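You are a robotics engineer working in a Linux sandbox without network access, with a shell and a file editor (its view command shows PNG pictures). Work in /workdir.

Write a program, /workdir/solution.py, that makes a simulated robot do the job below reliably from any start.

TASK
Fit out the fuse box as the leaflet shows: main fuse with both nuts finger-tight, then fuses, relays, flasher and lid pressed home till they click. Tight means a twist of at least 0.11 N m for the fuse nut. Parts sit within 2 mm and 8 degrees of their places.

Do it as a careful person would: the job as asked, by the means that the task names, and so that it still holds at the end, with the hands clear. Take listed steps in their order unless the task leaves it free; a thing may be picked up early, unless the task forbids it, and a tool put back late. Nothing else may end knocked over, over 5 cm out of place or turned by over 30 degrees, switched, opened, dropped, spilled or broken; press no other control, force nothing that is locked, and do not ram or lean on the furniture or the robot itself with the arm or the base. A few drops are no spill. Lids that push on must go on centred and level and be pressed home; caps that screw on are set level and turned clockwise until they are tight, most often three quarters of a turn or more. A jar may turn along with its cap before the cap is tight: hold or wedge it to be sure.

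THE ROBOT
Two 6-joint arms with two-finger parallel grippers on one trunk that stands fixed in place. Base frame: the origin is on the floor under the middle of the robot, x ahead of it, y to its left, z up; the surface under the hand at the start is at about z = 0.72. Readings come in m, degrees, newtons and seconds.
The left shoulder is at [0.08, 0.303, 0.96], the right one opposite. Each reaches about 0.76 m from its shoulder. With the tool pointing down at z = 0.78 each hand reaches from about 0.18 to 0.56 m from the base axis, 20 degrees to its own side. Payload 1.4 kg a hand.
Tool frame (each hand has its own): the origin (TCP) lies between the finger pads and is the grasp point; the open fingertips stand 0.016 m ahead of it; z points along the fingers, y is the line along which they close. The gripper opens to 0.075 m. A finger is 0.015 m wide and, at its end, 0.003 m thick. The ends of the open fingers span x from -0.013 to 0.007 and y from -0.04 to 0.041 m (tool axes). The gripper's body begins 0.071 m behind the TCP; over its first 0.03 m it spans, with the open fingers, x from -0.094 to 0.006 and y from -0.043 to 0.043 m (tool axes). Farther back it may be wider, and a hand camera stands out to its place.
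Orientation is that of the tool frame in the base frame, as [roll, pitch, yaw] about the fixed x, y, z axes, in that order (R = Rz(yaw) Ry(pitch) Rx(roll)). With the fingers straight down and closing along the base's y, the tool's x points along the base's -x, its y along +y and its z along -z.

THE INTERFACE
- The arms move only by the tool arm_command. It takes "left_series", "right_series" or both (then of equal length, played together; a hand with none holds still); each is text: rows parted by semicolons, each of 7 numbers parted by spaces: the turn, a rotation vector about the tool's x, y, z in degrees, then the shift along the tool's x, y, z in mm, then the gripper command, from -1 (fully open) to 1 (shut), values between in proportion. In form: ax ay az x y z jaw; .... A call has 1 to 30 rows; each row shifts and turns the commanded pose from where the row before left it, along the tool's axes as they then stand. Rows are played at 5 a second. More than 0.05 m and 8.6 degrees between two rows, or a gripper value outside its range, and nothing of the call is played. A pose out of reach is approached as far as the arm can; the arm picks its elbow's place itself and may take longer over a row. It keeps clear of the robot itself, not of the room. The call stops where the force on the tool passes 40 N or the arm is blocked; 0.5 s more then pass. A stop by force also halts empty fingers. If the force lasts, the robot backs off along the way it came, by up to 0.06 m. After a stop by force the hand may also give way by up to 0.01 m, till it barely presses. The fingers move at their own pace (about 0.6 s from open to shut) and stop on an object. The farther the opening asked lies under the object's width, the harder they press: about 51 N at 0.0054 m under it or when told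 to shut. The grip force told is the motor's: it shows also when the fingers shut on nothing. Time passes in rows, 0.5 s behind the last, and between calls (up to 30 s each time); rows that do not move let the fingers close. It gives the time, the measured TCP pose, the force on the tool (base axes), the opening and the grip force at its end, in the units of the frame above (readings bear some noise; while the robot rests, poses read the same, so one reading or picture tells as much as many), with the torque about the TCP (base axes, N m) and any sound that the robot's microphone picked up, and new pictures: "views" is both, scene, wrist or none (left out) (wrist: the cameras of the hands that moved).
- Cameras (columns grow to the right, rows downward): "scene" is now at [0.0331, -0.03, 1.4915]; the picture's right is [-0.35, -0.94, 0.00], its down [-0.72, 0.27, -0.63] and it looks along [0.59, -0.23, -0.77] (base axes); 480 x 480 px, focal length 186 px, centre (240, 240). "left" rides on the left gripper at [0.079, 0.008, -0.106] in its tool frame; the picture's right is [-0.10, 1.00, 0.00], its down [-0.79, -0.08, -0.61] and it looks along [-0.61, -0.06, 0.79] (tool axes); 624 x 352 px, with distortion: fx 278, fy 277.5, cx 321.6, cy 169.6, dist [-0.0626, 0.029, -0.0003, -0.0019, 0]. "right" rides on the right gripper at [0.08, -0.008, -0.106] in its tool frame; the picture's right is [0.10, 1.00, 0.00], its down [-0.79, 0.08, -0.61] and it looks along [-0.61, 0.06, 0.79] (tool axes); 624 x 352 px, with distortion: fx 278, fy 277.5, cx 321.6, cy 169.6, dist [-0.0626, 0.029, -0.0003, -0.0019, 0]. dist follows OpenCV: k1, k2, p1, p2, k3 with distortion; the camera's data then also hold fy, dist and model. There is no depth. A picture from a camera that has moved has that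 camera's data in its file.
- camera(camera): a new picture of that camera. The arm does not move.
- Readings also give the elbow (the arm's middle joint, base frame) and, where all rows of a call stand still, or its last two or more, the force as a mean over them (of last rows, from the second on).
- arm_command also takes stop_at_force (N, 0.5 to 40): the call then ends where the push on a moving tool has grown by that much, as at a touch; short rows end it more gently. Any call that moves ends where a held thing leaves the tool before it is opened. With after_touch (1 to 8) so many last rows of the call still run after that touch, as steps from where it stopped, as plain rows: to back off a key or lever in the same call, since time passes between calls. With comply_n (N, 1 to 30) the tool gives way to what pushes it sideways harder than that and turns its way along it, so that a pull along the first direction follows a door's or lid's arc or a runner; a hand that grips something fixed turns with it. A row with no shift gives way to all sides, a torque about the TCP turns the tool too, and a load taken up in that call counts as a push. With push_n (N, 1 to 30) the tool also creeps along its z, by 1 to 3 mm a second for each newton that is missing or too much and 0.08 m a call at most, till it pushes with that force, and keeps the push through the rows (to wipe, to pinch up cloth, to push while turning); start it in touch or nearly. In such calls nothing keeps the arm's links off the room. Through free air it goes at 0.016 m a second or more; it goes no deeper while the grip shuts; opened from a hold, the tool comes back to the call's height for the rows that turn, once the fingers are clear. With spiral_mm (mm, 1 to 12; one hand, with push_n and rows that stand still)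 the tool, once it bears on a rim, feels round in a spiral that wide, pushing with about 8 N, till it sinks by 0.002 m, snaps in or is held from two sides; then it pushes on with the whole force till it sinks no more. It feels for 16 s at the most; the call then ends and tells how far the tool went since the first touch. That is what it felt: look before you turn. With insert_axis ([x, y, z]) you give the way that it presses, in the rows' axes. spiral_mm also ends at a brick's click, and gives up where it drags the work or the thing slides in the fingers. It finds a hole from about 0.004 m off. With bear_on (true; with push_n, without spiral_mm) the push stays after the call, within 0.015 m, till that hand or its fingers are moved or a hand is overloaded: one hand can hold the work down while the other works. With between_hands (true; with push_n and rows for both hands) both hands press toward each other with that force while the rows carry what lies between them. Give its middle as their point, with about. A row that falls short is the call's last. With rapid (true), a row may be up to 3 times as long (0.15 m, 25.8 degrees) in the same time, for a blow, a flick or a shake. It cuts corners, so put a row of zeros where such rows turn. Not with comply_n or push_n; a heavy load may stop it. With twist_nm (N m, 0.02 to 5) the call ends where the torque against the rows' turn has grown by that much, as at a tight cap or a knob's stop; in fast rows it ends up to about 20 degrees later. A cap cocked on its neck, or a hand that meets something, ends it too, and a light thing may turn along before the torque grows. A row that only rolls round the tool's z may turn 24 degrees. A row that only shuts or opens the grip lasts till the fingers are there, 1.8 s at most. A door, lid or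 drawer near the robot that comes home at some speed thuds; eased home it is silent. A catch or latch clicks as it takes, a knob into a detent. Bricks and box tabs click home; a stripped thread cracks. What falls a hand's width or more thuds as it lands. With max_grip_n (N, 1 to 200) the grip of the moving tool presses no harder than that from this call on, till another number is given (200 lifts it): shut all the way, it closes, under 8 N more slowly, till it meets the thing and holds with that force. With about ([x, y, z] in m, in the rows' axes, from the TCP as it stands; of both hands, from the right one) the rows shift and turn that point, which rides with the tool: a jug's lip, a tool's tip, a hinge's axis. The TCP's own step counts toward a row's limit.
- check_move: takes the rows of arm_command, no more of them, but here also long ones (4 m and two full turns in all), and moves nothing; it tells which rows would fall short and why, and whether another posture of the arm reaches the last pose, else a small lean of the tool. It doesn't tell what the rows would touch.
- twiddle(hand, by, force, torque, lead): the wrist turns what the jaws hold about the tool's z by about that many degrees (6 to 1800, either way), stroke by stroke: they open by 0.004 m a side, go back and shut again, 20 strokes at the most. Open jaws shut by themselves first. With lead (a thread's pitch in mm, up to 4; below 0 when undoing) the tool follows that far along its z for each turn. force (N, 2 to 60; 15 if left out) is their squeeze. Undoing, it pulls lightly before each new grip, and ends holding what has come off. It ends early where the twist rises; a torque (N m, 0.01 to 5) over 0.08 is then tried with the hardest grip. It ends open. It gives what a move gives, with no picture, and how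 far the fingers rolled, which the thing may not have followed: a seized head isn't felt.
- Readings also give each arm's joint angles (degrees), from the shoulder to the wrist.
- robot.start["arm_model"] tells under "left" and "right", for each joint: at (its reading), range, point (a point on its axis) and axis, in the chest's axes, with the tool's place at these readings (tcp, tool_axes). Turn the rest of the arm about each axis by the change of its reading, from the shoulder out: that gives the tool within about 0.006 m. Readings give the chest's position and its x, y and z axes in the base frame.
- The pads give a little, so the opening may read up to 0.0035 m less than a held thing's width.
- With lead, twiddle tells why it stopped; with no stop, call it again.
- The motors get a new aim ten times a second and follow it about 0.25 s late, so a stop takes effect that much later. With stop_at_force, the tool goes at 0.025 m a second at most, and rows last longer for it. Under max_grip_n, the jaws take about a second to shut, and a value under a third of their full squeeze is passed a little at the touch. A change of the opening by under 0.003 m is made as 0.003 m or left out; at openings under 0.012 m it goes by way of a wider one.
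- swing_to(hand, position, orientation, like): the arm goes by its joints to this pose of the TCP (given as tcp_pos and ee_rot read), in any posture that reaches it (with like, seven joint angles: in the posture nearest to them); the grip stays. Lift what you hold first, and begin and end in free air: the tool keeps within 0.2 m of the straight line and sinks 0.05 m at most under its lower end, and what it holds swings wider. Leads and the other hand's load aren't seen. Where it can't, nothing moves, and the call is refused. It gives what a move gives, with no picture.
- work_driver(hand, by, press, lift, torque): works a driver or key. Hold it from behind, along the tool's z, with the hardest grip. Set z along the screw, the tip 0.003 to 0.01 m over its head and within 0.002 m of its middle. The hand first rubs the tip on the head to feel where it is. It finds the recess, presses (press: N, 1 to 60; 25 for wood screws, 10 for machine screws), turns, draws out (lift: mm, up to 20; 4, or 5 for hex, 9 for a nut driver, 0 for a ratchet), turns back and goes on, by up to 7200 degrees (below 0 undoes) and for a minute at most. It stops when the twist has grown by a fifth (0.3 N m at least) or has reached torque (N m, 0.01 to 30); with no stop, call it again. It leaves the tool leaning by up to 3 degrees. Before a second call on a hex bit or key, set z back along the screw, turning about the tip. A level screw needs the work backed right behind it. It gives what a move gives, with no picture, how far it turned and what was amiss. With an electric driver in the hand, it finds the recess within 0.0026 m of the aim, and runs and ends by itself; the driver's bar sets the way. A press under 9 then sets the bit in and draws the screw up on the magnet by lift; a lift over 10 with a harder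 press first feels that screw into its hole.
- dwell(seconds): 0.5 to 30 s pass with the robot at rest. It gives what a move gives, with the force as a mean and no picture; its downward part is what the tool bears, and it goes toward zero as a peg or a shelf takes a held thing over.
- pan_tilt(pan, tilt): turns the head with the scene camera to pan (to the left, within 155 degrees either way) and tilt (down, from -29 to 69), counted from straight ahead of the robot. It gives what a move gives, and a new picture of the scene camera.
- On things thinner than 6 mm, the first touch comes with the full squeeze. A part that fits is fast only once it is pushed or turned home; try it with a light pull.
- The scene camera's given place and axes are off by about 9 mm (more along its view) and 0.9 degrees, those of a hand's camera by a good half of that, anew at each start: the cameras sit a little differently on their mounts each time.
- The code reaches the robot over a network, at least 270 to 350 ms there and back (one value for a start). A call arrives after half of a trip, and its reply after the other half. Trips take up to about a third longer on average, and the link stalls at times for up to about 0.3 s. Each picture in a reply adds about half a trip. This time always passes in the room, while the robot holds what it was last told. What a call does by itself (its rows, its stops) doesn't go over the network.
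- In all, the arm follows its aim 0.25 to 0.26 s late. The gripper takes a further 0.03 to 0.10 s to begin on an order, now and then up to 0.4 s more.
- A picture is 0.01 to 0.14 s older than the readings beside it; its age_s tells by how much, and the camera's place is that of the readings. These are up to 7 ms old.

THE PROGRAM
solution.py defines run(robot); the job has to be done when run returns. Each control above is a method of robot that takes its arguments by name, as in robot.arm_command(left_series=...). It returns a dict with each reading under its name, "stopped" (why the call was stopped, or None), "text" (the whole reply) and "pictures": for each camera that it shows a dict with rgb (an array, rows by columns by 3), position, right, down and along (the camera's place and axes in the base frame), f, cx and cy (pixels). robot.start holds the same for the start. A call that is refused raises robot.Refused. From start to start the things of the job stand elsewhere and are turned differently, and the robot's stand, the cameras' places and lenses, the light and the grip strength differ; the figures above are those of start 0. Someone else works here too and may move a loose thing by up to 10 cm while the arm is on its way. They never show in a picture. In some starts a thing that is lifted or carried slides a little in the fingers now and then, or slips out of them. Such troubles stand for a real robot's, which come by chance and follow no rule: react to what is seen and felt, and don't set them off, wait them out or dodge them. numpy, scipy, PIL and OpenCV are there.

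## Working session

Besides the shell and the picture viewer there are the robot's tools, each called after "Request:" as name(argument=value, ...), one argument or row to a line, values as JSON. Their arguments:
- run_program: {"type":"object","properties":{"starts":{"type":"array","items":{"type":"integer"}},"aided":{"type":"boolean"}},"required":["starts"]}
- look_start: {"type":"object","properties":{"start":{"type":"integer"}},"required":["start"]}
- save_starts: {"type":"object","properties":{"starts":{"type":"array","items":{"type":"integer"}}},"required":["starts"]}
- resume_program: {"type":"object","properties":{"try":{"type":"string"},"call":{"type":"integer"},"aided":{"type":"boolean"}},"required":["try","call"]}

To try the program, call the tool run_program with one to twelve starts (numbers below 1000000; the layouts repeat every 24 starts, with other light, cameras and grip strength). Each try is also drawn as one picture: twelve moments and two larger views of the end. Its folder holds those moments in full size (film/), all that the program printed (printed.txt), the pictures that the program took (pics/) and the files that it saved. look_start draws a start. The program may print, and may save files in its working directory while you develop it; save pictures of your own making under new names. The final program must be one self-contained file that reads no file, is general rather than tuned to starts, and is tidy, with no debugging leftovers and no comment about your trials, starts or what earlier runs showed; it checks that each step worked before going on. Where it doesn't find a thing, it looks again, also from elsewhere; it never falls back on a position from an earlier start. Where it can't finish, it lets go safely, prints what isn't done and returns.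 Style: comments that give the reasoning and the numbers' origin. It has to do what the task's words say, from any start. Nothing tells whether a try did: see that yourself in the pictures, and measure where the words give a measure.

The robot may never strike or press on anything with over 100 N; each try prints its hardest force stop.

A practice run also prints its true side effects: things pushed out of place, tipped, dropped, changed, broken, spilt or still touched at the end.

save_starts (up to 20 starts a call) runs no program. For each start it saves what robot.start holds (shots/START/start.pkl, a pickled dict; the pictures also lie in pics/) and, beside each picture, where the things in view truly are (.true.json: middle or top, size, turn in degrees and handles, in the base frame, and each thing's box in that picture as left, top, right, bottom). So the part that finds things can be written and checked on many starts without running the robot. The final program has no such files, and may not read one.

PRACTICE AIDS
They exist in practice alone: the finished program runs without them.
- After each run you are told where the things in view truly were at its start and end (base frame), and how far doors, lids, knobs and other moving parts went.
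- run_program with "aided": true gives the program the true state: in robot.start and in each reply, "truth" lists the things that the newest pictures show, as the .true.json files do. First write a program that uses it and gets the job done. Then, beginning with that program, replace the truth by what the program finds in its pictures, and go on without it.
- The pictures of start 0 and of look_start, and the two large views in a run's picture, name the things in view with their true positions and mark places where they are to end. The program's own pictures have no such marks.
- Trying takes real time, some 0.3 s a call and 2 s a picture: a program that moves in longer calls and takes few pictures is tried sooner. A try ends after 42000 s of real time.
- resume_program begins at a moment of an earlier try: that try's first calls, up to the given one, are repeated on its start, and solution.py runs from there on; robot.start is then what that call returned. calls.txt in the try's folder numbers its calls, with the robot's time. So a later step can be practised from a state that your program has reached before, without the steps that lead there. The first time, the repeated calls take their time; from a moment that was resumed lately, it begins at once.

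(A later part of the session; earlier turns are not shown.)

```bash
cd /workdir; cat src/s4v_vision.py
```

```text
# ---------------------------------------------------------------- finding things in pictures
# Colours are told as logarithms against the bench's own colour, which cancels the light and the
# camera's cast: red over green, green over blue, brightness.

PALETTE = {"red": [(0.94, -0.02, -0.4), (0.6, -0.07, -0.1)], "pink": [(0.37, -0.32, 0.25)],
           "blue": [(-0.67, -0.62, -0.15), (-0.46, -0.63, -0.25), (-0.33, -0.45, 0.1)], "green": [(-0.77, 0.35, -0.25), (-0.5, 0.18, 0.0)],
           "yellow": [(0.08, 0.99, 0.0), (0.04, 0.62, 0.1), (0.08, 0.4, 0.65)], "warm": [(0.12, 0.2, 0.1), (0.3, 0.25, -0.1), (0.1, 0.35, -0.2)],
           "neutral": [(-0.02, -0.08, -1.3), (-0.07, -0.17, -0.8), (-0.07, -0.17, -0.3), (-0.07, -0.16, 0.2)],
           "bench": [(0.0, 0.0, 0.1), (0.0, 0.0, -0.45)], "flange": [(-0.31, -0.27, -0.6)]}
BRIGHTNESS_WEIGHT = 0.12        # shadows change brightness eight times as much as they change hue
PRINTED = ("relay", "flasher", "cartridge")        # parts whose pose is read from their print
LETTERING = 0.06                # a cartridge's lettering darkens the middle of its head by more than this


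def classify(view, bench, flanges):
    """For each colour, a map from 1 (surely not) to 255 (surely so); 128 where nothing is seen.
    The masks tell where the bench and the box's flanges should be.  The light changes from place to place."""
    logs = np.log(cv2.GaussianBlur(view.rgb, (0, 0), 0.6).astype(np.float32) + 8)
    known = bench if bench.sum() > 500 else view.free > 0
    logs -= np.median(logs[known][::7], 0)
    blue = logs[..., 2] - logs[..., 0]        # the clear lid tints what lies behind it
    blue -= np.percentile(blue[known][::7], 30)
    plain = (bench & (np.ptp(logs, axis=2) < 0.2))[::8, ::8, None].astype(np.float32)
    light = cv2.GaussianBlur(logs[::8, ::8] * plain, (0, 0), 6) / (cv2.GaussianBlur(plain, (0, 0), 6)[..., None] + 0.05)
    logs -= cv2.resize(light, logs.shape[1::-1])
    planes = logs[..., 0] - logs[..., 1], logs[..., 1] - logs[..., 2], logs.mean(2)
    distances = np.sqrt([np.min([(planes[0] - a) ** 2 + (planes[1] - b) ** 2 + (BRIGHTNESS_WEIGHT * (planes[2] - c)) ** 2
                                 for a, b, c in samples], 0) for samples in PALETTE.values()])
    distances[-1] += ~flanges
    best, second = np.partition(distances, 1, axis=0)[:2]
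    maps = {"dark": -5 * (planes[2] + 0.3), "shade": planes[2] / 2, "haze": 20 * (blue - 0.07)}
    for name, own in zip(list(PALETTE)[:-2], distances):
        rival = np.where(own == best, second, best)
        maps[name] = 2.5 * (rival - own) / (rival + own)
    maps["wood"] = np.minimum(maps["warm"], 20 * (planes[0] - 0.08))
    maps["black"] = np.minimum(maps["dark"], maps["neutral"])
    burnt = (view.rgb.astype(np.float32) - 244) / 6        # where a picture is burnt out, pink turns white and yellow pale
    maps["pink"] = np.maximum(maps["pink"], burnt[..., ::2].min(2))
    maps["yellow"] = np.maximum(maps["yellow"], np.minimum(burnt[..., 1], 20 * (planes[1] - 0.04)))
    view.colours = {name: (128.5 + np.clip(values, -1, 1) * view.free * 127).astype(np.uint8) for name, values in maps.items()}


def evidence(views, points, colour):
    """For a grid of points, how surely they have a colour (-1 to 1); near and steep views count most."""
    total, weights = 0.0, 1.0
    for view in views:
        rays = (points - view.centre).astype(np.float32)
        uv = view.pixels(rays @ view.T[:3, :3].astype(np.float32))
        weight = view.sample(uv, view.free) * (rays @ view.T[:3, 2] > 0) * rays[..., 2] ** 2 / (rays ** 2).sum(-1) ** 2.5
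        total, weights = total + weight * view.colour(uv, colour), weights + weight
    return (total / weights).astype(np.float32)


def coverage(shape, T, views):
    """For each of the shape's colours and the poses T: its area in the pictures, and how much of that
    has the colour and has not."""
    sums = np.zeros((3, len(shape.skin), len(T)))
    ends = np.array([shape.solids[0].corners.min(0), shape.solids[0].corners.max(0)], np.float32)
    for view in views:
        M = (inv(view.T) @ T).astype(np.float32)
        towards = -np.einsum("nij,ni->nj", M[:, :3, :3], M[:, :3, 3])
        towards /= np.linalg.norm(towards, axis=1, keepdims=True)
        for k, (colour, (points, normals)) in enumerate(shape.skin.items()):
            area = (towards @ normals.T).clip(0)
            some = area.any(0)
            points, normals, area = points[some], normals[some], area[:, some]
            if k > 0:        # pins may lie behind the body
                reach = (ends[:, None, None] - points) / (towards[:, None] + 1e-9)
                area *= reach.min(0).max(-1).clip(0) > reach.max(0).min(-1)
            if len(points):
                match = area * view.colour(view.pixels(points @ M[:, :3, :3].transpose(0, 2, 1) + M[:, None, :3, 3]), colour)
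                if k == 0 and shape.shiny:        # metal is grey where it mirrors the ceiling, but not where it mirrors the bench
                    up, n = T[:, 2, :3].astype(np.float32), normals / np.linalg.norm(normals, axis=1, keepdims=True)
                    rising = 2 * (towards @ n.T) * (up @ n.T) > (towards * up).sum(1, keepdims=True)
                    area, match = area * rising, np.where(rising, match, -0.5 * match.clip(0))
                sums[:, k] += area.sum(1), match.clip(0).sum(1), -match.clip(None, 0).sum(1)
    return sums


def agreement(shape, T, views):
    _, right, wrong = coverage(shape, T, views)
    return (right - wrong).sum(0)


def overlap(shape, T, views):
    """How well a pose accounts for a patch of colour, from 0 to 1: the colour fills it and ends at it,
    and the pins are where they should be.  What is unseen counts half against it."""
    size = 1 + min(0.5, 10 * MM / np.ptp(np.vstack([points for points, _ in shape.skin.values()]), axis=0).max())
    area, right, wrong = coverage(shape, np.array([T, T @ np.diag([size, size, size, 1])]), views) + 1e-9
    filled = (2 * right / (area + right + wrong))[:, 0]
    own, wider = right.sum(0)
    beyond = np.clip((wider * size ** 2 - own) / (own * (size ** 2 - 1)), 0, 1)
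    pins = 0.6 if shape.solids[0].colour == "neutral" else 0.2        # much else is grey
    return filled[0] * (1 - pins * max(0, 1 - filled[-1] / 0.4)) * (1 - beyond)


def evolve(score, T, spread, rounds=5, count=100, mend=lambda T: T):
    """Random search for the pose that scores best, from the poses T, along the base's axes."""
    random, T = np.random.default_rng(0), mend(T)
    values = score(T)
    for k in range(rounds):
        best = np.argsort(-values)[:6]
        d = random.normal(size=(count, 6)) * spread * 0.62 ** k
        parents = T[best[np.arange(count) % len(best)]]
        children = mend(poses(parents[:, :3, 3] + d[:, :3], Rotation.from_rotvec(d[:, 3:]).as_matrix() @ parents[:, :3, :3]))
        T, values = np.concatenate([T[best], children]), np.r_[values[best], score(children)]
    return T[values.argmax()]


def visible_edges(shape, T, view, covers):
    """The shape's edge points that the view shows, their directions, and weights: an outline is
    seen more surely than a crease."""
    points, directions, one, two = shape.edges
    eye = apply(inv(T), view.centre)
    front = [((eye - points) * n).sum(1) > 0 for n in (one, two)]
    weights = np.where(front[0] != front[1], 1.0, 0.4 * (front[0] & ((one * two).sum(1) < 0.7)))
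    keep = np.flatnonzero(weights)
    for solid, S in [(solid, T) for solid in shape.solids] + list(covers):
        keep = keep[~solid.hides(apply(inv(S) @ T, points[keep]), apply(inv(S), view.centre))]
    if len(keep):
        keep = keep[view.sample(view.project(apply(T, points[keep]))[None], view.free)[0] > 0]
    return points[keep], directions[keep], weights[keep]


def edge_profiles(view, T, points, directions, offsets):
    """The pictures' contrast across the edges, at the given offsets in pixels."""
    uv = view.project(apply(T, points))
    along = view.project(apply(T, points + 0.1 * MM * directions)) - uv
    along /= np.linalg.norm(along, axis=1, keepdims=True) + 1e-12
    across = along[:, ::-1] * (1, -1)
    line = uv[:, None] + across[:, None] * offsets[:, None]
    step = sum(np.sqrt(view.sample(line + (k * along + 0.6 * side * across)[:, None]) + 4) * side for k in (-1, 0, 1) for side in (-1, 1))
    return uv, across, np.linalg.norm(step, axis=2) / 3


def fit_edges(shape, T, views, spread, axes=np.eye(3), covers=(), reach=3.0):
    """Draws a pose onto the edges in the pictures.  `spread` tells how far it may be off, along and
    about `axes`.  Returns the pose and the mean contrast along the edges."""
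    F = pose(T[:3, 3], axes)
    offsets = np.arange(-2.5 * reach, 2.5 * reach + 0.1, 0.5)

    def place(x):
        return F @ pose(x[:3] * spread[:3], rot(x[3:] * spread[3:])) @ inv(F) @ T

    x, contrast = np.zeros(6), 0.0
    for widths in (reach * np.array([1, 1, 0.7, 0.7]), np.array([1.4, 1.4, 1.0, 1.0, 1.0])):
        here, rows = place(x), []
        for view in views:
            points, directions, weights = visible_edges(shape, here, view, covers)
            if len(points):
                uv, across, profiles = edge_profiles(view, here, points, directions, offsets)
                J = [((view.project(apply(place(x + 0.01 * e), points)) - uv) * across).sum(1) * 100 for e in np.eye(6)]
                rows.append(np.c_[np.transpose(J), weights, profiles])
        if not rows:
            return T, 0.0
        J, weights, profiles = np.hsplit(np.vstack(rows), [6, 7])
        start, weights = x.copy(), weights[:, 0]
        for width in np.repeat(widths, 2):
            gap = offsets - (J @ (x - start))[:, None]
            pull = profiles ** 3 * np.exp(-0.5 * (gap / width) ** 2)
            strength = np.cbrt(pull.max(1))
            w = weights * np.minimum(strength / (np.median(strength) + 1e-9), 1) ** 2 / width ** 2
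            error = (pull * gap).sum(1) / (pull.sum(1) + 1e-12)
            x += np.linalg.solve(J.T * w @ J + np.eye(6), J.T @ (w * error) - x)
        contrast = np.average(np.minimum(strength, 1.5), weights=weights)
    return place(x), contrast


def match_edges(shape, T, views, covers, shifts):
    """For each of the shifts of the pose T, the mean contrast along the shape's edges.  The views share
    one camera pose, and only what is an edge in all of them counts."""
    points, directions, weights = visible_edges(shape, T, views[0], covers)
    if not len(points):
        return np.zeros(len(shifts))
    offsets = np.arange(-16, 16.1, 0.25)
    uv, across, profiles = zip(*[edge_profiles(view, T, points, directions, offsets) for view in views])
    moved = ((views[0].project(apply(T, points) + shifts[:, None]) - uv[0]) * across[0]).sum(-1)
    contrast = np.log(1 + np.min(profiles, 0) / 0.3)        # so that print counts little more than a faint crease
    shares = weights[:, None] * across[0] ** 4        # the upright edges together count as much as the level ones
    return contrast[np.arange(len(points)), np.searchsorted(offsets[:-1] + 0.125, moved)] @ (shares / (shares.sum(0) + 1)).sum(1)


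def crispness(shape, T, views):
    return np.mean([match_edges(shape, T, [view], (), np.zeros((1, 3))) for view in views])


def slide(T, start, view, spread, axes=np.eye(3)):
    """One picture hardly tells distance: moves T along its line of sight to where it best agrees with
    the pose `start`, which may be off by `spread` along `axes`."""
    ray = T[:3, 3] - view.centre
    along, off = ray @ axes / spread, (T - start)[:3, 3] @ axes / spread
    return pose(-ray * (off @ along) / (along @ along)) @ T


def head_print(kind, T, views, covers):
    """The logarithm of the brightness on and around a part's head, in cells of 0.5 mm; None if no view
    shows that face well."""
    steps = np.arange(-40, 41) * 0.5 * MM
    face = apply(T, grid(steps, steps, kind.half[2]))
    spots = apply(T, grid(*np.outer(kind.half[:2], (-0.6, 0, 0.6)), kind.half[2])).reshape(-1, 3)
    best, sharpest = None, 2.0        # some 2 mm a pixel
    for view in views:
        ray = view.centre - face[40, 40]
        slant = unit(ray) @ T[:3, 2]
        if (slant > max(0.3, sharpest * np.linalg.norm(ray)) and ray @ view.T[:3, 2] < 0
                and view.sample(view.project(spots)[None], view.free).min() > 0.9
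                and not any(body.hides(apply(inv(S), spots), apply(inv(S), view.centre)).any() for body, S in covers)):
            best, sharpest = view, slant / np.linalg.norm(ray)
    return None if best is None else np.log(cv2.GaussianBlur(best.sample(best.project(face)).max(-1), (0, 0), 1.0) + 8)


def lettering(face):
    """How much darker a band across the middle of a face is than the bands 3.5 mm to either side."""
    if face is None:
        return LETTERING
    bands = [cv2.blur(image, (15, 3))[:, 38:43] for image in (face, face.T.copy())]
    return max((np.minimum(band[29:38], band[43:52]) - band[36:45]).max() for band in bands)


def read_print(kind, T, views, covers=()):
    """Turns a pose to suit the print: a relay's white bar marks its front, the line on the flasher
    runs across its pins, and only its lettering tells a cartridge's head from its foot."""
    head = head_print(kind, T, views, covers) if kind.name in PRINTED else None
    if kind.name == "cartridge":
        flipped = T @ turn(x=np.pi)
        log('print', kind.colour, '%.3f %.3f' % (lettering(head), lettering(head_print(kind, flipped, views, covers))))  #DBG
        return flipped if lettering(head_print(kind, flipped, views, covers)) > lettering(head) else T
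    if head is None:
        return T
    x, y, _ = np.moveaxis(grid(*[np.arange(-35, 36) * 0.5] * 2), -1, 0)
    ink = cv2.morphologyEx(head, cv2.MORPH_TOPHAT if kind.name == "relay" else cv2.MORPH_BLACKHAT, np.ones((15, 15)))

    def match(mask):
        return cv2.matchTemplate(ink, (mask / np.abs(mask).sum()).astype(np.float32), cv2.TM_CCORR).max()

    if kind.name == "relay":
        bar = (np.abs(y) < 8) * (1.0 * (np.abs(x + 11) < 1.7) - (np.abs(x + 5.5) < 1.7))
        log('print', kind.colour, np.array([match(np.rot90(bar, k)) for k in range(4)]))  #DBG
        return T @ turn(z=np.pi / 2 * np.argmax([match(np.rot90(bar, k)) for k in range(4)]))
    angles = np.arange(-90, 90, 1.5) * DEG
    lines = [np.exp(-(x * np.cos(a) + y * np.sin(a)) ** 2 / 1.5) * (x * x + y * y < 81) for a in angles]
    log('print flasher', angles[np.argmax([match(line) for line in lines])] / DEG, max([match(line) for line in lines]))  #DBG
    return T @ turn(z=angles[np.argmax([match(line) for line in lines])])
```

```bash
cd /workdir; grep -n "print pink\|print green\|wrong way\|OTHERWISE\|FOUND.*cartridge\|RESULT.*cartr" runs/050_start57/log.txt | cut -c1-130 | head -70; grep -h "print pink\|print green" runs/04[5-9]*/log.txt runs/050*/log.txt | awk '{print $(NF-2), $(NF-1), $NF}' | awk '$2!="0.060" && $3!="0.060"' | sort | awk '{printf "%s %s/%s; ", substr($1,1,1),$2,$3}' | cut -c1-2500
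```

```text
43:[177 58 393] print green 0.060 0.060
45:[177 58 393] print pink 0.060 0.060
82:[248 81 573] print green 0.218 0.060
84:[248 81 573] print pink 0.231 0.008
123:[330 108 755] print green 0.060 0.250
125:[330 108 755] print pink 0.060 0.060
163:[391 128 910] print green 0.060 0.217
181:[391 128 910] print pink 0.219 0.002
186:[401 131 953] print pink 0.010 0.234
215:[483 158 1118] print green 0.060 0.060
261:[547 179 1266] print green 0.287 0.060
263:[547 179 1266] print pink 0.093 0.060
285:[550 180 1290] FOUND 30 A cartridge 0.45 [0.38 0.14 0.73] [ 1. -0.  0.]
286:[550 180 1290] FOUND 40 A cartridge 0.93 [0.58 0.17 0.73] [1. 0. 0.]
768:[1257 403 2927] print pink 0.060 -0.007
777:[1281 405 2976] print pink 0.055 0.060
778:[1281 405 2976] OTHERWISE
781:[1286 406 2993] print pink 0.016 0.060
782:[1286 406 2993] OTHERWISE
785:[1291 407 3007] print pink 0.042 0.060
786:[1291 407 3007] OTHERWISE
789:[1296 408 3024] print pink -0.004 0.060
790:[1296 408 3024] OTHERWISE
793:[1301 409 3038] print pink 0.043 0.060
794:[1301 409 3038] OTHERWISE
815:[1397 439 3226] print green 0.060 0.060
818:[1397 439 3226] print pink 0.060 0.060
849:[1455 458 3361] print green 0.226 0.060
881:[1537 485 3540] print green 0.060 0.209
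884:[1537 485 3540] print pink 0.060 0.060
915:[1600 505 3691] print green 0.060 0.226
950:[1682 532 3870] print green 0.060 0.060
988:[1737 550 3996] print green 0.270 0.060
1005:[1737 550 3996] print pink 0.060 -0.002
1006:[1743 552 4023] FOUND 30 A cartridge
1009:[1754 553 4051] print green 0.268 0.060
1018:[1780 555 4105] print green 0.223 0.060
1027:[1800 559 4143] print green 0.320 0.060
1053:[1838 572 4214] RESULT 40 A cartridge
1204:[2234 636 4994] print pink 0.060 0.060
1210:[2247 640 5028] print pink 0.126 0.060
1755:[3205 936 6912] print pink 0.036 0.060
1756:[3205 936 6912] OTHERWISE
1759:[3210 937 6928] print pink 0.005 0.060
1760:[3210 937 6928] OTHERWISE
1763:[3215 938 6942] print pink 0.042 0.060
1764:[3215 938 6942] OTHERWISE
1767:[3220 939 6958] print pink 0.001 0.060
1768:[3220 939 6958] OTHERWISE
1771:[3225 940 6973] print pink 0.073 0.060
1780:[3246 944 7014] print pink 0.337 0.060
1814:[3296 965 7102] RESULT 30 A cartridge
g -0.010/0.137; g 0.005/0.117; g 0.006/0.188; g 0.006/0.196; g 0.007/0.204; g 0.009/0.207; g 0.011/0.128; g 0.023/0.181; g 0.031/0.140; g 0.111/0.200; g 0.172/0.003; g 0.174/-0.023; g 0.176/-0.027; g 0.177/-0.005; g 0.177/0.002; g 0.185/-0.001; g 0.189/-0.014; g 0.195/0.003; g 0.197/-0.018; g 0.203/0.002; p -0.009/0.035; p -0.014/0.126; p 0.004/0.145; p 0.010/0.234; p 0.035/0.006; p 0.091/0.007; p 0.096/-0.006; p 0.105/0.003; p 0.129/0.069; p 0.131/0.025; p 0.131/0.041; p 0.139/0.005; p 0.219/0.002; p 0.219/0.003; p 0.231/0.008; 
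```

```bash
cd /workdir; cat src/s3k_kinds.py
```

```text
# ---------------------------------------------------------------- the parts
# A part's frame has its origin in the middle of its body; when it is fitted, its axes are the box's,
# and its head points up.  Sizes were measured with the hand cameras.

X, Y, Z = np.eye(3)
# The flat of a finger near its tip, in the tool frame.
PAD = np.array([(x, 0, 16 - s) for s in np.arange(0, 26, 0.5) for x in np.arange(6, -7.1 - 1.1 * s, -0.5)]) * MM


class Grip:
    """A way to hold a part: closing along `across` from the side `up`, with the tool leaning by `lean`.

    The fingers reach `depth` under the part's face.  They are centred on it, or else they leave
    `out` of its head free for the other hand.  `G` is the tool's pose in the part's frame.
    """

    def __init__(self, kind, up, across, lean, depth, out=None):
        if kind.name == "main" and abs(across[1]) > 0.5:
            depth = min(depth, 9 * MM)                                      # clear of the holes in its tabs
        self.touch = depth > np.ptp(kind.body.corners @ up) - 0.5 * MM      # the fingertips go down to the bench
        self.up, self.lean, self.depth, self.out = up, lean, depth, out
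        corners = kind.shape.corners if abs(across[2]) > 0.5 else kind.body.corners
        low, high = (corners @ across).min(), (corners @ across).max()
        self.width = high - low
        R = rot((0, -lean, 0))
        pad = PAD @ R.T
        sunk = depth - pad[:, 2].max()
        touching = pad[pad[:, 2] + sunk > 0, 0]
        along = -max(touching.mean(), touching.max() - 12.5 * MM) if out is None else kind.half[2] - out - touching.max()
        face = pose(up * (kind.body.corners @ up).max() + across * (low + high) / 2, np.array([np.cross(up, across), across, -up]).T)
        self.G = face @ pose((along, 0, sunk), R)
        self.cost = abs(lean) / (30 * DEG) + 3 * (1 - depth / kind.deepest(up)) + 0.7 * abs(across[2])


class Kind:
    """A sort of part.

    ups    directions that can point up when it lies, one of each set that looks alike
    depth  how far below its head the fingers hold it when they fit it (mm)
    entry  how far above its seat it first meets the box (mm)
    turns  how many turns about its z fit its seat
    """

    def __init__(self, name, solids, ups, depth, entry, turns=2):
        self.name, self.shape, self.ups = name, Shape(solids, name == "flasher"), np.array(ups, float)
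        self.body, self.colour = solids[0], solids[0].colour
        self.opaque = Shape(solids[:1], False) if name == "lid" else self.shape
        self.half = self.body.corners.max(0)
        self.thinnest = 2 * self.half.min() - 3.5 * MM        # the least opening of fingers that hold it: the pads give
        self.depth, self.entry = depth * MM, entry * MM
        self.hover = 42 * MM if name == "lid" else self.entry + 12 * MM        # the lid has to clear the relays
        self.foot = self.shape.low * Z
        self.turns = np.array([turn(z=2 * np.pi * k / turns) for k in range(turns)])
        self.flat = name in ("nut", "main", "lid")        # fitted as it lies; the others lie on their side

    def resting(self, up, x, y, yaw, level):
        """Poses on a level surface; `yaw` is the heading of the head, or else of the part's x."""
        ahead = X if abs(up[2]) > 0.5 else unit(Z - up[2] * up)
        R = Rotation.from_rotvec(np.multiply.outer(yaw, UP)).as_matrix() @ np.array([ahead, np.cross(up, ahead), up])
        corners = self.body.corners if self.name == "blade" else self.shape.corners
        return poses(np.stack(np.broadcast_arrays(x, y, level - (corners @ up).min()), -1), R)

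    def up(self, T):
        """The direction of the part that points up at the pose T."""
        if self.name == "flasher" and abs(T[2, 2]) < 0.7:
            return unit(T[2, :3] * (1, 1, 0))
        normals = self.body.planes[:, :3]
        return normals[(normals @ T[2, :3]).argmax()].round(6)

    def acrosses(self, up):
        """The directions along which the fingers can close, coming from `up`."""
        if abs(up[2]) < 0.5:
            lines = [np.cross(Z, up), Z]
        elif self.name == "nut":
            lines = [rot((0, 0, k * 60 * DEG)) @ Y for k in range(3)]
        else:
            lines = [Y, X]
        if self.name == "main" and up[2] < 0.5:        # its tabs are in the way
            lines = lines[1:]
        return [sign * line for line in lines for sign in (1, -1)]

    def deepest(self, up):
        """How deep the fingers go for a part that lies on the bench."""
        height = np.ptp(self.shape.corners @ up)
        return self.depth if up[2] > 0.5 else height if height < 8 * MM else min(height - 2 * MM, 21 * MM)

    def top_grips(self):
        """Grips for fitting it."""
        return [Grip(self, Z, across, lean * DEG, self.depth) for across in self.acrosses(Z) for lean in (0, 10, 20, 30, 40, 48, -15, -30)]

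    def offering_grips(self, up):
        """Grips that leave its head free for the other hand."""
        out = min(self.depth + 2.5 * MM, 1.22 * self.half[2])
        if up[2] < -0.5:
            return [Grip(self, up, Y, -30 * DEG, 2 * self.half[2] - out)]        # the hands cannot face each other squarely
        return [Grip(self, up, np.cross(Z, up), lean * DEG, self.deepest(up), out) for lean in (0, -15, -30, 12)]

    def prying_grips(self):
        """Grips by its ends, right down to what it is plugged into."""
        return [Grip(self, Z, across, 0.0, 2 * self.half[2]) for across in (X, -X)]

    def any_grips(self, up):
        """Grips for moving it."""
        return [Grip(self, up, across, lean * DEG, self.deepest(up) * share)
                for across in self.acrosses(up) for lean in (0, 15, 30, 40, 50, -20, -37) for share in (1.0, 0.7)]


def centred(size, colour, at=(0, 0, 0)):
    return brick(np.array(at) - np.array(size) / 2, np.array(at) + np.array(size) / 2, colour)


def blade(colour):
    pins = [centred((5.2, 0.7, 6.5), "neutral", (x, 0, -9.4)) for x in (-4.65, 4.65)]
    return Kind("blade", [centred((19.1, 5.1, 12.3), colour)] + pins, [Y, X, Z], 7, 6.5)


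def cartridge(colour):
    return Kind("cartridge", [centred((12, 14, 22), colour)], [X, Y, Z], 6, 12.5)


def relay(colour):
    pins = [centred((0.8, 6.3, 11), "warm", (8.4, 0, -18))]
    pins += [centred((6.3, 0.8, 11), "warm", (x, y, -18)) for x, y in ((0, 8.4), (0, -8.4), (-8.0, 0))]
    return Kind("relay", [centred((28, 28, 25), colour)] + pins, [-Y, -Z, Z], 11, 11, turns=1)


KINDS = {**{colour + " blade": blade(colour) for colour in ("red", "blue", "yellow", "green", "warm")},
         **{colour + " cartridge": cartridge(colour) for colour in ("pink", "green")},
         **{colour + " relay": relay(colour) for colour in ("neutral", "blue")},
         "flasher": Kind("flasher", [prism(14, -10, 13, "neutral"), prism(14, -13, -10, "black")]
                         + [centred((6.3, 0.8, 11), "warm", (0, y, -18.5)) for y in (-5, 5)], [Y, -Z, Z], 11, 11),
         "nut": Kind("nut", [prism(7.5, -5, 5, "neutral", 6)], [Z, Y], 10, 14.2, turns=24),
         "main": Kind("main", [centred((18, 26, 12), "neutral")] + [centred((16, 21, 1.5), "warm", (0, y, -5.25)) for y in (-23.5, 23.5)],
                      [Z, -Z, X], 12, 16),
         "lid": Kind("lid", [centred((14.5, 50, 14), "dark"), brick((-71, -98.5, -52), (71, 98.5, -7), None)], [Z], 11.5, 5.5)}


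class Part:
    """One part of the job.  `seat` is its pose in the box frame when it is fitted."""

    def __init__(self, name, kind, x, y, z, black=None):
        self.name, self.kind, self.seat = name, KINDS[kind], shift(x * MM, y * MM, z * MM)
        self.black = black      # what tells it from a grey or black part of like shape
        self.T = self.source = None        # where it was last seen, and where it was last lifted from
        self.turned = 0.0       # how far a nut has been screwed on
        self.shunned = []       # places where it could not be laid down
        self.upset = False      # whether it may lie on any of its faces
        self.fitted = self.done = self.doubted = False


def parts_list():
    """The parts in the order of the leaflet."""
    blades = [("10 A", "red"), ("15 A", "blue"), ("20 A", "yellow"), ("10 A", "red"),
              ("30 A", "green"), ("15 A", "blue"), ("5 A", "warm"), ("20 A", "yellow")]
    return [Part("main fuse", "main", 0.5, -43, 9.3), Part("left nut", "nut", 0.5, -18, 9.8), Part("right nut", "nut", 0.5, -68, 9.8),
            Part("30 A cartridge", "pink cartridge", 0.6, 74, -1.5), Part("40 A cartridge", "green cartridge", 0.6, 36, -1.5),
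            Part("horn relay", "neutral relay", 43.5, 70.1, 12.5, True), Part("fan relay", "blue relay", 43.5, 23.1, 12.5),
            Part("pump relay", "neutral relay", 43.5, -23.9, 12.5, False), Part("flasher", "flasher", 43.5, -70, 13, False),
            *[Part("%s fuse of slot %d" % (rating, k + 1), colour + " blade", -43.4, 70 - 20 * k, 6.15)
              for k, (rating, colour) in enumerate(blades)],
            Part("lid", "lid", 0, 0, 46.5)]
```

```bash
cd /workdir; cat src/s2_arm.py
```

```text
# ---------------------------------------------------------------- the arms

JOINTS = [0, 1, 3, 4, 5, 6]        # the third of the seven readings is a dummy
FULL_OPENING = 0.075
TIP = 16 * MM                      # the fingertips, ahead of the TCP
# Joint stiffness (N m / rad), from force readings against the joints' lag when pressing on the bench.
STIFFNESS = np.array([80.0, 80.0, 80.0, 10.0, 10.0, 10.0])
# Lag at which a joint breaks loose from its friction: first guesses, refined as the arm moves.
FRICTION = np.array([0.6, 1.7, 1.1, 1.3, 1.1, 0.9]) * DEG
STRETCHED = 22 * DEG               # the controller straightens the elbow to about 18 degrees
BENT = 36 * DEG                    # a straighter elbow leaves little room for corrections


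def finger_solids(opening):
    """The two fingers as four convex bodies in the tool frame.

    A finger, measured with the other hand's camera, is a wedge: 13 x 3 mm at the tip, its edge
    away from the camera sloping back at 47 degrees, 9 mm thick 30 mm up and 28 mm at its root.
    """
    tip = [(6, 0, 16), (-7, 0, 16), (6, 3, 16), (-7, 3, 16)]
    waist = [(4.5, 0, -14), (-40, 0, -14), (4.5, 9.5, -14), (-40, 7, -14)]
    root = [(2, 0, -66), (-94, 0, -55), (2.5, 28, -54), (-94, 22, -55)]
    return [(np.array(a + b) * MM + [0, opening / 2, 0]) * [1, side, 1]
            for side in (1, -1) for a, b in ((tip, waist), (waist, root))]


GRIPPER_BODY = cuboid((-0.094, -0.047, -0.10), (0.006, 0.047, -0.062))


@functools.lru_cache(maxsize=64)
def gripper_points(opening):
    """Points of the gripper and the wrist, and the distance that each must keep from things."""
    fingers = finger_solids(opening)
    groups = [(fill(fingers[k], 3 * MM), 0.0) for k in (0, 2)] + [(fill(fingers[k], 10 * MM), 4.0) for k in (1, 3)]
    groups += [(fill(GRIPPER_BODY, 14 * MM), 6.0),
               (np.linspace((-0.01, 0, -0.115), (0.07, 0, -0.115), 7), 14.0),    # the camera's stalk
               ([(0.086, 0, -0.114)], 24.0),                                     # the camera
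               ([(-0.044, 0, z) for z in (-0.125, -0.15, -0.17, -0.2, -0.24, -0.28)], 48.0)]
    return (np.vstack([points for points, _ in groups]).astype(np.float32),
            np.concatenate([np.full(len(points), radius * MM, np.float32) for points, radius in groups]))


class Hand:
    """One arm with its gripper and camera.

    Joint values `q` are always motor readings.  `tool(q)` is where the tool truly is: it adds the
    joint errors found by `calibrate`.  The command is tracked as joint values too, since friction
    and stiffness belong to the joints.
    """

    def __init__(self, robot, side):
        self.robot, self.side = robot, side
        start, model = robot.start, robot.start["arm_model"][side]
        chest = np.array(start["chest position"], float)
        self.q_start = np.array(model["at"])[JOINTS] * DEG
        self.limits = np.array(model["range"])[JOINTS] * DEG
        self.points = np.array(model["point"])[JOINTS] + chest
        self.axes = np.array([unit(model["axis"][j]) for j in JOINTS])
        self.twists = np.zeros((6, 4, 4))
        self.twists[:, :3, :3], self.twists[:, :3, 3] = np.cross(np.eye(3), self.axes[:, None]), np.cross(self.points, self.axes)
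        axes = Rotation.from_matrix(np.array(model["tool_axes"]).T).as_matrix()
        self.tool_start = pose(model["tcp"] + chest, axes)
        self.shoulder, hinge, elbow, pitch, yaw, _ = self.points
        wrist = yaw + self.axes[4] * ((pitch - yaw) @ self.axes[4])     # where the last two axes meet
        self.wrist = apply(inv(self.tool_start), wrist)
        self.hinge = np.linalg.norm((hinge - self.shoulder)[:2]) + 1j * (hinge - self.shoulder)[2]
        self.links = np.linalg.norm([elbow - hinge, pitch - elbow, wrist - pitch], axis=1)
        self.signs = np.sign(self.angles(self.forward(self.q_start + 0.01)) - self.angles(self.tool_start))
        self.zeros = self.q_start - self.signs * self.angles(self.tool_start)
        self.edge = {1: FRICTION.copy(), -1: FRICTION.copy()}
        self.jaw = -1.0
        self.load, self.grip = None, None       # the part that is held, and its pose in the tool frame
        self.heard = ""
        self.box = None                         # the box as this hand's camera last had it
        self.adrift, self.stop = False, None    # after a stop the command is unknown
        self.read(start)
        self.command = self.q.copy()
        self.eye_drawn = inv(self.forward(self.q)) @ View(start["pictures"][side]).T
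        self.set_errors(np.zeros(18))
        self.sightings = []

    # -- kinematics

    def chain(self, q):
        """Tool poses by the arm's model, and their Jacobians (joints by rows; shift, then turn)."""
        angles = (q - self.q_start)[..., None, None]
        M = np.eye(4) + np.sin(angles) * self.twists + (1 - np.cos(angles)) * (self.twists @ self.twists)
        for j in range(1, 6):
            M[..., j, :, :] = M[..., j - 1, :, :] @ M[..., j, :, :]
        T = M[..., 5, :, :] @ self.tool_start
        axes, points = ((M[..., :3, :3] @ vectors[..., None])[..., 0] for vectors in (self.axes, self.points))
        return T, np.concatenate([np.cross(axes, T[..., None, :3, 3] - points - M[..., :3, 3]), axes], -1)

    def forward(self, q):
        return self.chain(q)[0]

    def droop(self, q):
        """How far the joints give under the arm's weight: 0.44 degrees at the shoulder and 0.68 at the
        wrist for a level link; the wrist's yaw has 0.17 of play to each side."""
        _, lift, bend, wrist, yaw, _ = np.moveaxis((q - self.zeros) * self.signs, -1, 0)
        level = np.cos(lift - bend + wrist)
        shoulder = np.cos(lift) + 0.6 * np.cos(lift - bend) + 0.25 * level
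        none = np.zeros_like(level)
        return np.stack([none, -0.44 * shoulder, none, -0.68 * level * np.cos(yaw), -0.17 * np.tanh(10 * np.sin(yaw)), none], -1) * DEG * self.signs

    def slip(self, q):
        """True joint angles less the readings.  Besides a fixed offset and the droop there is a share
        that acts like a shift and a tilt of the arm's foot, up to 8.6 degrees in any joint.  Form and
        figures were fitted to pictures of the box from some hundred postures."""
        T, J = self.chain(q)
        wanted = J[..., :3] @ (self.foot + np.cross(self.tilt, T[..., :3, 3] - self.shoulder))[..., None] + J[..., 3:] @ self.tilt[:, None]
        share = np.linalg.solve(J @ np.swapaxes(J, -1, -2) + 0.008 ** 2 * np.eye(6), wanted)[..., 0]
        return self.offsets + self.droop(q) + share / np.maximum(1, np.abs(share).max(-1, keepdims=True) / (8.6 * DEG))

    def tool(self, q=None):
        q = self.q if q is None else np.asarray(q)
        return self.forward(q + self.slip(q))

    def set_errors(self, errors):
        """Errors of the six joints, of the camera's place (6) and of the arm's foot (3 shifts, 3 turns).

        The same fit gives their means, and shows that the large errors of the wrist come with others
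        that keep the tool near its place: 4.2 mm of the foot for a degree of pitch, and 0.3 degrees of
        the first joint for one of yaw.
        """
        self.errors = errors
        self.offsets = errors[:6] + [0.3 * errors[4] - errors[17], 0.09 * DEG, 0.2 * DEG, 0, 0, 0]
        self.eye = nudge(self.eye_drawn, errors[6:12])
        self.foot = errors[12:15] + (np.array([4.2, 0, -0.6]) * errors[3] / DEG + [1.3, 0, -1.4]) * MM
        self.tilt = errors[15:] - (0, 0.89 * DEG, 0)

    def angles(self, T):
        """The arm's six angles for tool poses T, each up to a sign and a constant; NaN if too far.

        Shoulder, elbow and wrist pitch work in one upright plane, in which a point is written as a
        complex number: reach + i height.
        """
        wrist = T[..., :3, :3] @ self.wrist + T[..., :3, 3] - self.shoulder
        swing = np.arctan2(wrist[..., 1], wrist[..., 0])
        flat = (T[..., 0, :3] + 1j * T[..., 1, :3]) * np.exp(-1j * swing)[..., None]
        x, y, z = np.moveaxis(flat.real + 1j * T[..., 2, :3], -1, 0)
        z = z / np.abs(z)
        upper, fore, short = self.links
        span = np.hypot(wrist[..., 0], wrist[..., 1]) + 1j * wrist[..., 2] - short * z - self.hinge
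        cosine = (np.abs(span) ** 2 - upper ** 2 - fore ** 2) / (2 * upper * fore)
        bend = np.arccos(np.where(np.abs(cosine) < 1, cosine, np.nan))
        lift = np.angle(span) + np.arctan2(fore * np.sin(bend), upper + fore * np.cos(bend))
        return np.stack([swing, lift, bend, wrap(np.angle(z) - lift + bend), np.arcsin(flat.imag[..., 2].clip(-1, 1)),
                         np.arctan2((y / z).imag, -(x / z).imag)], -1)

    def postures(self, T, elbow=BENT, margin=4 * DEG):
        """Readings at which the tool is truly at the poses T; NaN where the arm cannot take them."""
        true = self.angles(T) * self.signs + self.zeros
        q = true - self.offsets
        near = ((q > self.limits[:, 0] - 5 * DEG) & (q < self.limits[:, 1] + 5 * DEG)).all(-1)
        for _ in range(5 * near.any()):
            q[near] = true[near] - self.slip(q[near])
        fine = near & ((q > self.limits[:, 0] + margin) & (q < self.limits[:, 1] - margin)).all(-1) & (q[..., 2] > elbow)
        return np.where(fine[..., None], q, np.nan)

    def solve(self, T, elbow=STRETCHED, margin=2 * DEG):
        q = self.postures(T, elbow, margin)
        if np.isnan(q[0]):
            raise Trouble("out of the %s arm's reach" % self.side)
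        return q

    # -- readings

    def read(self, reply):
        """Takes the state from a reply.  The joints come in tenths of a degree, and the tool's
        position in tenths of a millimetre; together they give the joints more finely."""
        name = self.side + "_"
        q = np.array(reply[name + "joint angles"], float)[JOINTS] * DEG
        R = Rotation.from_euler("xyz", reply[name + "ee_rot"], degrees=True).as_matrix()
        self.reading = pose(reply[name + "tcp_pos"], R)
        T, J = self.chain(q)
        weights = np.array([6e3] * 3 + [2e3] * 9)
        error = np.r_[self.reading[:3, 3] - T[:3, 3], rotvec(R @ T[:3, :3].T), np.zeros(6)]
        self.q = q + np.linalg.lstsq(np.vstack([J.T, np.eye(6)]) * weights[:, None], error * weights, rcond=None)[0]
        self.opening = reply[name + "opening"]
        self.grip_force = reply[name + "gripper_force"]
        self.force = np.array(reply.get(name + "mean force", reply[name + "contact_force"]), float)
        self.moment = np.array(reply[name + "moment"], float)
        self.reply = reply

    def holding(self):
        return self.load is not None and self.opening > self.load.kind.thinnest

    def clicked(self):
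        return "snap" in self.heard or "click" in self.heard

    def check_load(self):
        if not self.holding():
            raise Trouble("the %s slipped from the fingers" % self.load.name)

    def view(self, picture=None):
        """A picture of this hand's camera (a new one if none is given) with its true pose."""
        view = View(picture or self.robot.camera(camera=self.side)["pictures"][self.side])
        view.q, view.opening, view.tool, view.hand = self.q.copy(), self.opening, self.tool(), self
        view.T = view.tool @ self.eye
        margin = 2 if len(self.sightings) > 8 else 16        # pixels; the camera's mount is some 5 mm off at first
        view.free = view.outside([apply(view.tool, body) for body in finger_solids(self.opening) + [fill(GRIPPER_BODY, 0.02)]], margin)
        keep_view(view)  #DBG
        return view

    # -- moving

    def rows(self, commands):
        """Rows for arm_command that pass through the given joint commands."""
        rows, last = [], self.command
        for q in commands:
            step = between(self.forward(last), self.forward(q))
            parts = int(max(np.linalg.norm(step[:3]) / 0.045, np.linalg.norm(step[3:]) / (7.8 * DEG))) + 1
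            for k in range(parts):
                d = between(*(self.forward(last + (q - last) * (k + i) / parts) for i in (0, 1)))
                rows.append(" ".join("%.4f" % v for v in (*d[3:] / DEG, *d[:3] / MM, self.jaw)))
            last = q
        return rows

    def send(self, rows, **options):
        reply = self.robot.arm_command(**{self.side + "_series": ";".join(rows)}, **options)
        self.take(reply)
        return reply

    def take(self, reply):
        self.read(reply)
        self.heard += " ".join(line for line in reply["text"].splitlines() if line.startswith("heard"))
        trace(self, reply)  #DBG

    def play(self, commands, **options):
        """Commands the joints as given.  Returns whether all of it was played."""
        if self.adrift:
            self.rebase()
        rows = self.rows(commands)
        for first in range(0, len(rows), 30):
            reply = self.send(rows[first:first + 30], **options)
            if reply["stopped"] or "out of reach" in reply["text"]:
                self.command, self.adrift, self.stop = self.q.copy(), True, reply["stopped"] or "out of reach"
                self.rebase()
                return False
        self.command = np.array(commands[-1])
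        return True

    def rebase(self):
        """Sets the command to where the arm is.  Rows are relative, so that their small errors add up."""
        q, angles = self.q.copy(), Rotation.from_matrix(self.reading[:3, :3]).as_euler("xyz", degrees=True)
        with contextlib.suppress(self.robot.Refused):        # too near the robot's body
            self.take(self.robot.swing_to(hand=self.side, position=self.reading[:3, 3].tolist(),
                                          orientation=angles.tolist(), like=self.reply[self.side + "_joint angles"]))
            self.command, self.adrift = q, False

    def lead(self, direction):
        return np.where(direction > 0, self.edge[1], -self.edge[-1]) * np.abs(direction)

    def learn(self, missed, way, gain):
        """A joint that fell short has more friction than was thought, one that overshot has less.  The straighter the
        elbow, the more the controller's own aim for it scatters, and the less there is to learn."""
        gain = gain * min(1.0, self.q[2] / (60 * DEG)) ** np.array([0, 2, 3, 0, 0, 0])
        for j in np.flatnonzero(way):
            edge = self.edge[int(way[j])]
            edge[j] = np.clip(edge[j] + gain[j] * np.clip(missed[j] * way[j], -0.6 * DEG, 0.6 * DEG), 0.1 * DEG, FRICTION[j] + 1.5 * DEG)

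    def must_play(self, commands, **options):
        if not self.play(commands, **options):
            raise Trouble("the %s arm was stopped: %s" % (self.side, self.stop))

    def follow(self, path, learn=True, push=0.0, **options):
        """Moves the joints along `path`.  A joint only turns while its command leads it by its
        friction lag, so that lead is added on the way and taken off at the end."""
        at, way, commands = self.q.copy(), np.zeros(6), []
        for q in path:
            moving = np.abs(q - at) > 0.04 * DEG
            way = np.where(moving, np.sign(q - at), way)
            if not commands:
                commands.append(at + 0.8 * self.lead(way))
            at = np.where(moving, q, at)
            commands.append(at + self.lead(way) - push * self.lever((0, 0, TIP))[:, 2] / STIFFNESS)
        self.must_play(commands + commands[-1:] * 2 + [at], **options)
        if learn:
            self.learn(at - self.q, way, np.full(6, 0.6))

    def kick(self, step, **options):
        """A small step of the joints.  A lead that lasts for only one row moves a joint by 0.3 of what
        it has beyond the friction, which gives finer steps than stick and slip otherwise allow."""
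        start, way = self.q.copy(), np.sign(step)
        short = np.abs(step) < 0.35 * DEG
        held = start + np.where(short, 0, step + self.lead(way))
        peak = held + np.where(short, step / 0.3 + self.lead(way) + 0.2 * DEG * way, 0)
        self.must_play([held] * (0 if short.all() else 2) + [peak, start + step], **options)
        self.learn(start + step - self.q, way, np.where(short, 1.0, 0.5))

    def line(self, T, step=15 * MM, start=None):
        """Joint path that takes the tool straight to T."""
        A = self.tool(start)
        d = between(A, T)
        count = int(max(np.linalg.norm(d[:3]) / step, np.linalg.norm(d[3:]) / (5 * DEG))) + 1
        return [self.solve(nudge(A, d * k / count), STRETCHED - 4 * DEG, DEG) for k in range(1, count + 1)]

    def arc(self, goal, start=None):
        """Joint path that turns all joints evenly, in steps of about a row."""
        q = self.q if start is None else start
        count = int(np.abs((goal - q) / [4, 4, 4, 5, 6, 7]).max() / DEG) + 1
        return [q + (goal - q) * k / count for k in range(1, count + 1)]

    def go(self, T, step=15 * MM, **options):
        self.follow(self.line(T, step), **options)

    def lever(self, point):
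        """How `point` of the tool moves with each joint (by rows)."""
        T, J = self.chain(self.q + self.slip(self.q))
        return J[:, :3] + np.cross(J[:, 3:], T[:3, :3] @ point)

    def settle(self, T, point=(0, 0, TIP), within=0.5 * MM, angle=0.7 * DEG, weight=1.0, tries=30):
        """Brings `point` of the tool onto its place in the pose T; returns by how much it is still too high.

        T may be a function that tells the pose from a new picture.  Each step of a joint lands a little
        off, so as few joints move as will do: the wrist is left alone once it is within `angle`, and the
        large joints make up for it.  Where a `dip` follows, the error along its way has less `weight`.
        """
        options = {"views": "wrist"} if callable(T) else {}
        if callable(T):
            self.play([self.command], **options)
        for attempt in range(tries + 1):
            goal = T(self.view(self.reply["pictures"][self.side])) if callable(T) else T
            J, miss = self.lever(point), apply(goal, point) - apply(self.tool(), point)
            scale = np.eye(3) - (1 - weight) * np.outer(unit(J[1]), unit(J[1]))
            error, step = miss @ scale, self.solve(goal) - self.q
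            step *= np.abs(step) > angle * np.array([np.inf, np.inf, np.inf, 1, 0.7, 0.7]) * (1 + 0.15 * attempt)
            if (np.linalg.norm(error) < within and not step.any()) or attempt == tries:
                log('settled', attempt, error / MM, 'elbow %.0f' % (self.q[2] / DEG))  #DBG
                return -miss[2]
            J, within = J @ scale, within * 1.08
            error -= step @ J
            for joints in [], [0], [1], [0, 1], [0, 2], [1, 2], [0, 1, 2]:
                turns = np.linalg.solve(J[joints] @ J[joints].T + 1e-4 * np.eye(len(joints)), J[joints] @ error)
                if np.linalg.norm(error - turns @ J[joints]) < 0.7 * within:
                    break
            step[joints] = turns
            self.kick(step, **options)

    def dip(self, distance, force):
        """Lowers the tool by `distance` and on until it bears with about `force`.  The shoulder alone does
        it: a way that is known exactly, since the other joints stay stuck."""
        down = -self.lever((0, 0, TIP))[1, 2] * np.eye(6)[1]
        start = self.q + 0.9 * self.lead(np.sign(down))
        extra = distance * down / (down @ down) + force * down / STIFFNESS + 0.1 * self.lead(np.sign(down))
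        self.play([start + extra * k / 4 for k in range(5)] + [start + extra] * 2 + [self.q.copy()])

    def press(self, T, point, force, onward=False):
        """Moves `point` of the tool straight to its place in T and pushes on with `force`; `onward` from the last push.

        Each joint is commanded beyond its place by just the torque that this force asks of it.  A
        plain command beyond the contact would push askew and let the soft wrist fold.
        """
        goal = self.solve(T, STRETCHED - 4 * DEG, DEG)
        torque = self.lever(point) @ force
        way = np.where(np.abs(goal - self.q) > 0.12 * DEG, np.sign(goal - self.q), 0)
        start = self.command if onward else self.q + 0.9 * self.lead(way)
        peak = goal + 0.9 * self.lead(way) + torque / STIFFNESS
        self.play([*np.linspace(start, peak, 6)] + [peak] * 3)
        return self.force

    def ease(self):
        self.play([(self.command + self.q) / 2, self.q.copy()])

    def set_opening(self, opening):
        """Opens or closes the fingers to a width, with the arm at rest."""
        self.jaw = float(np.clip(1 - 2 * opening / FULL_OPENING, -1, 1))
        self.play([self.command] * 3)
```

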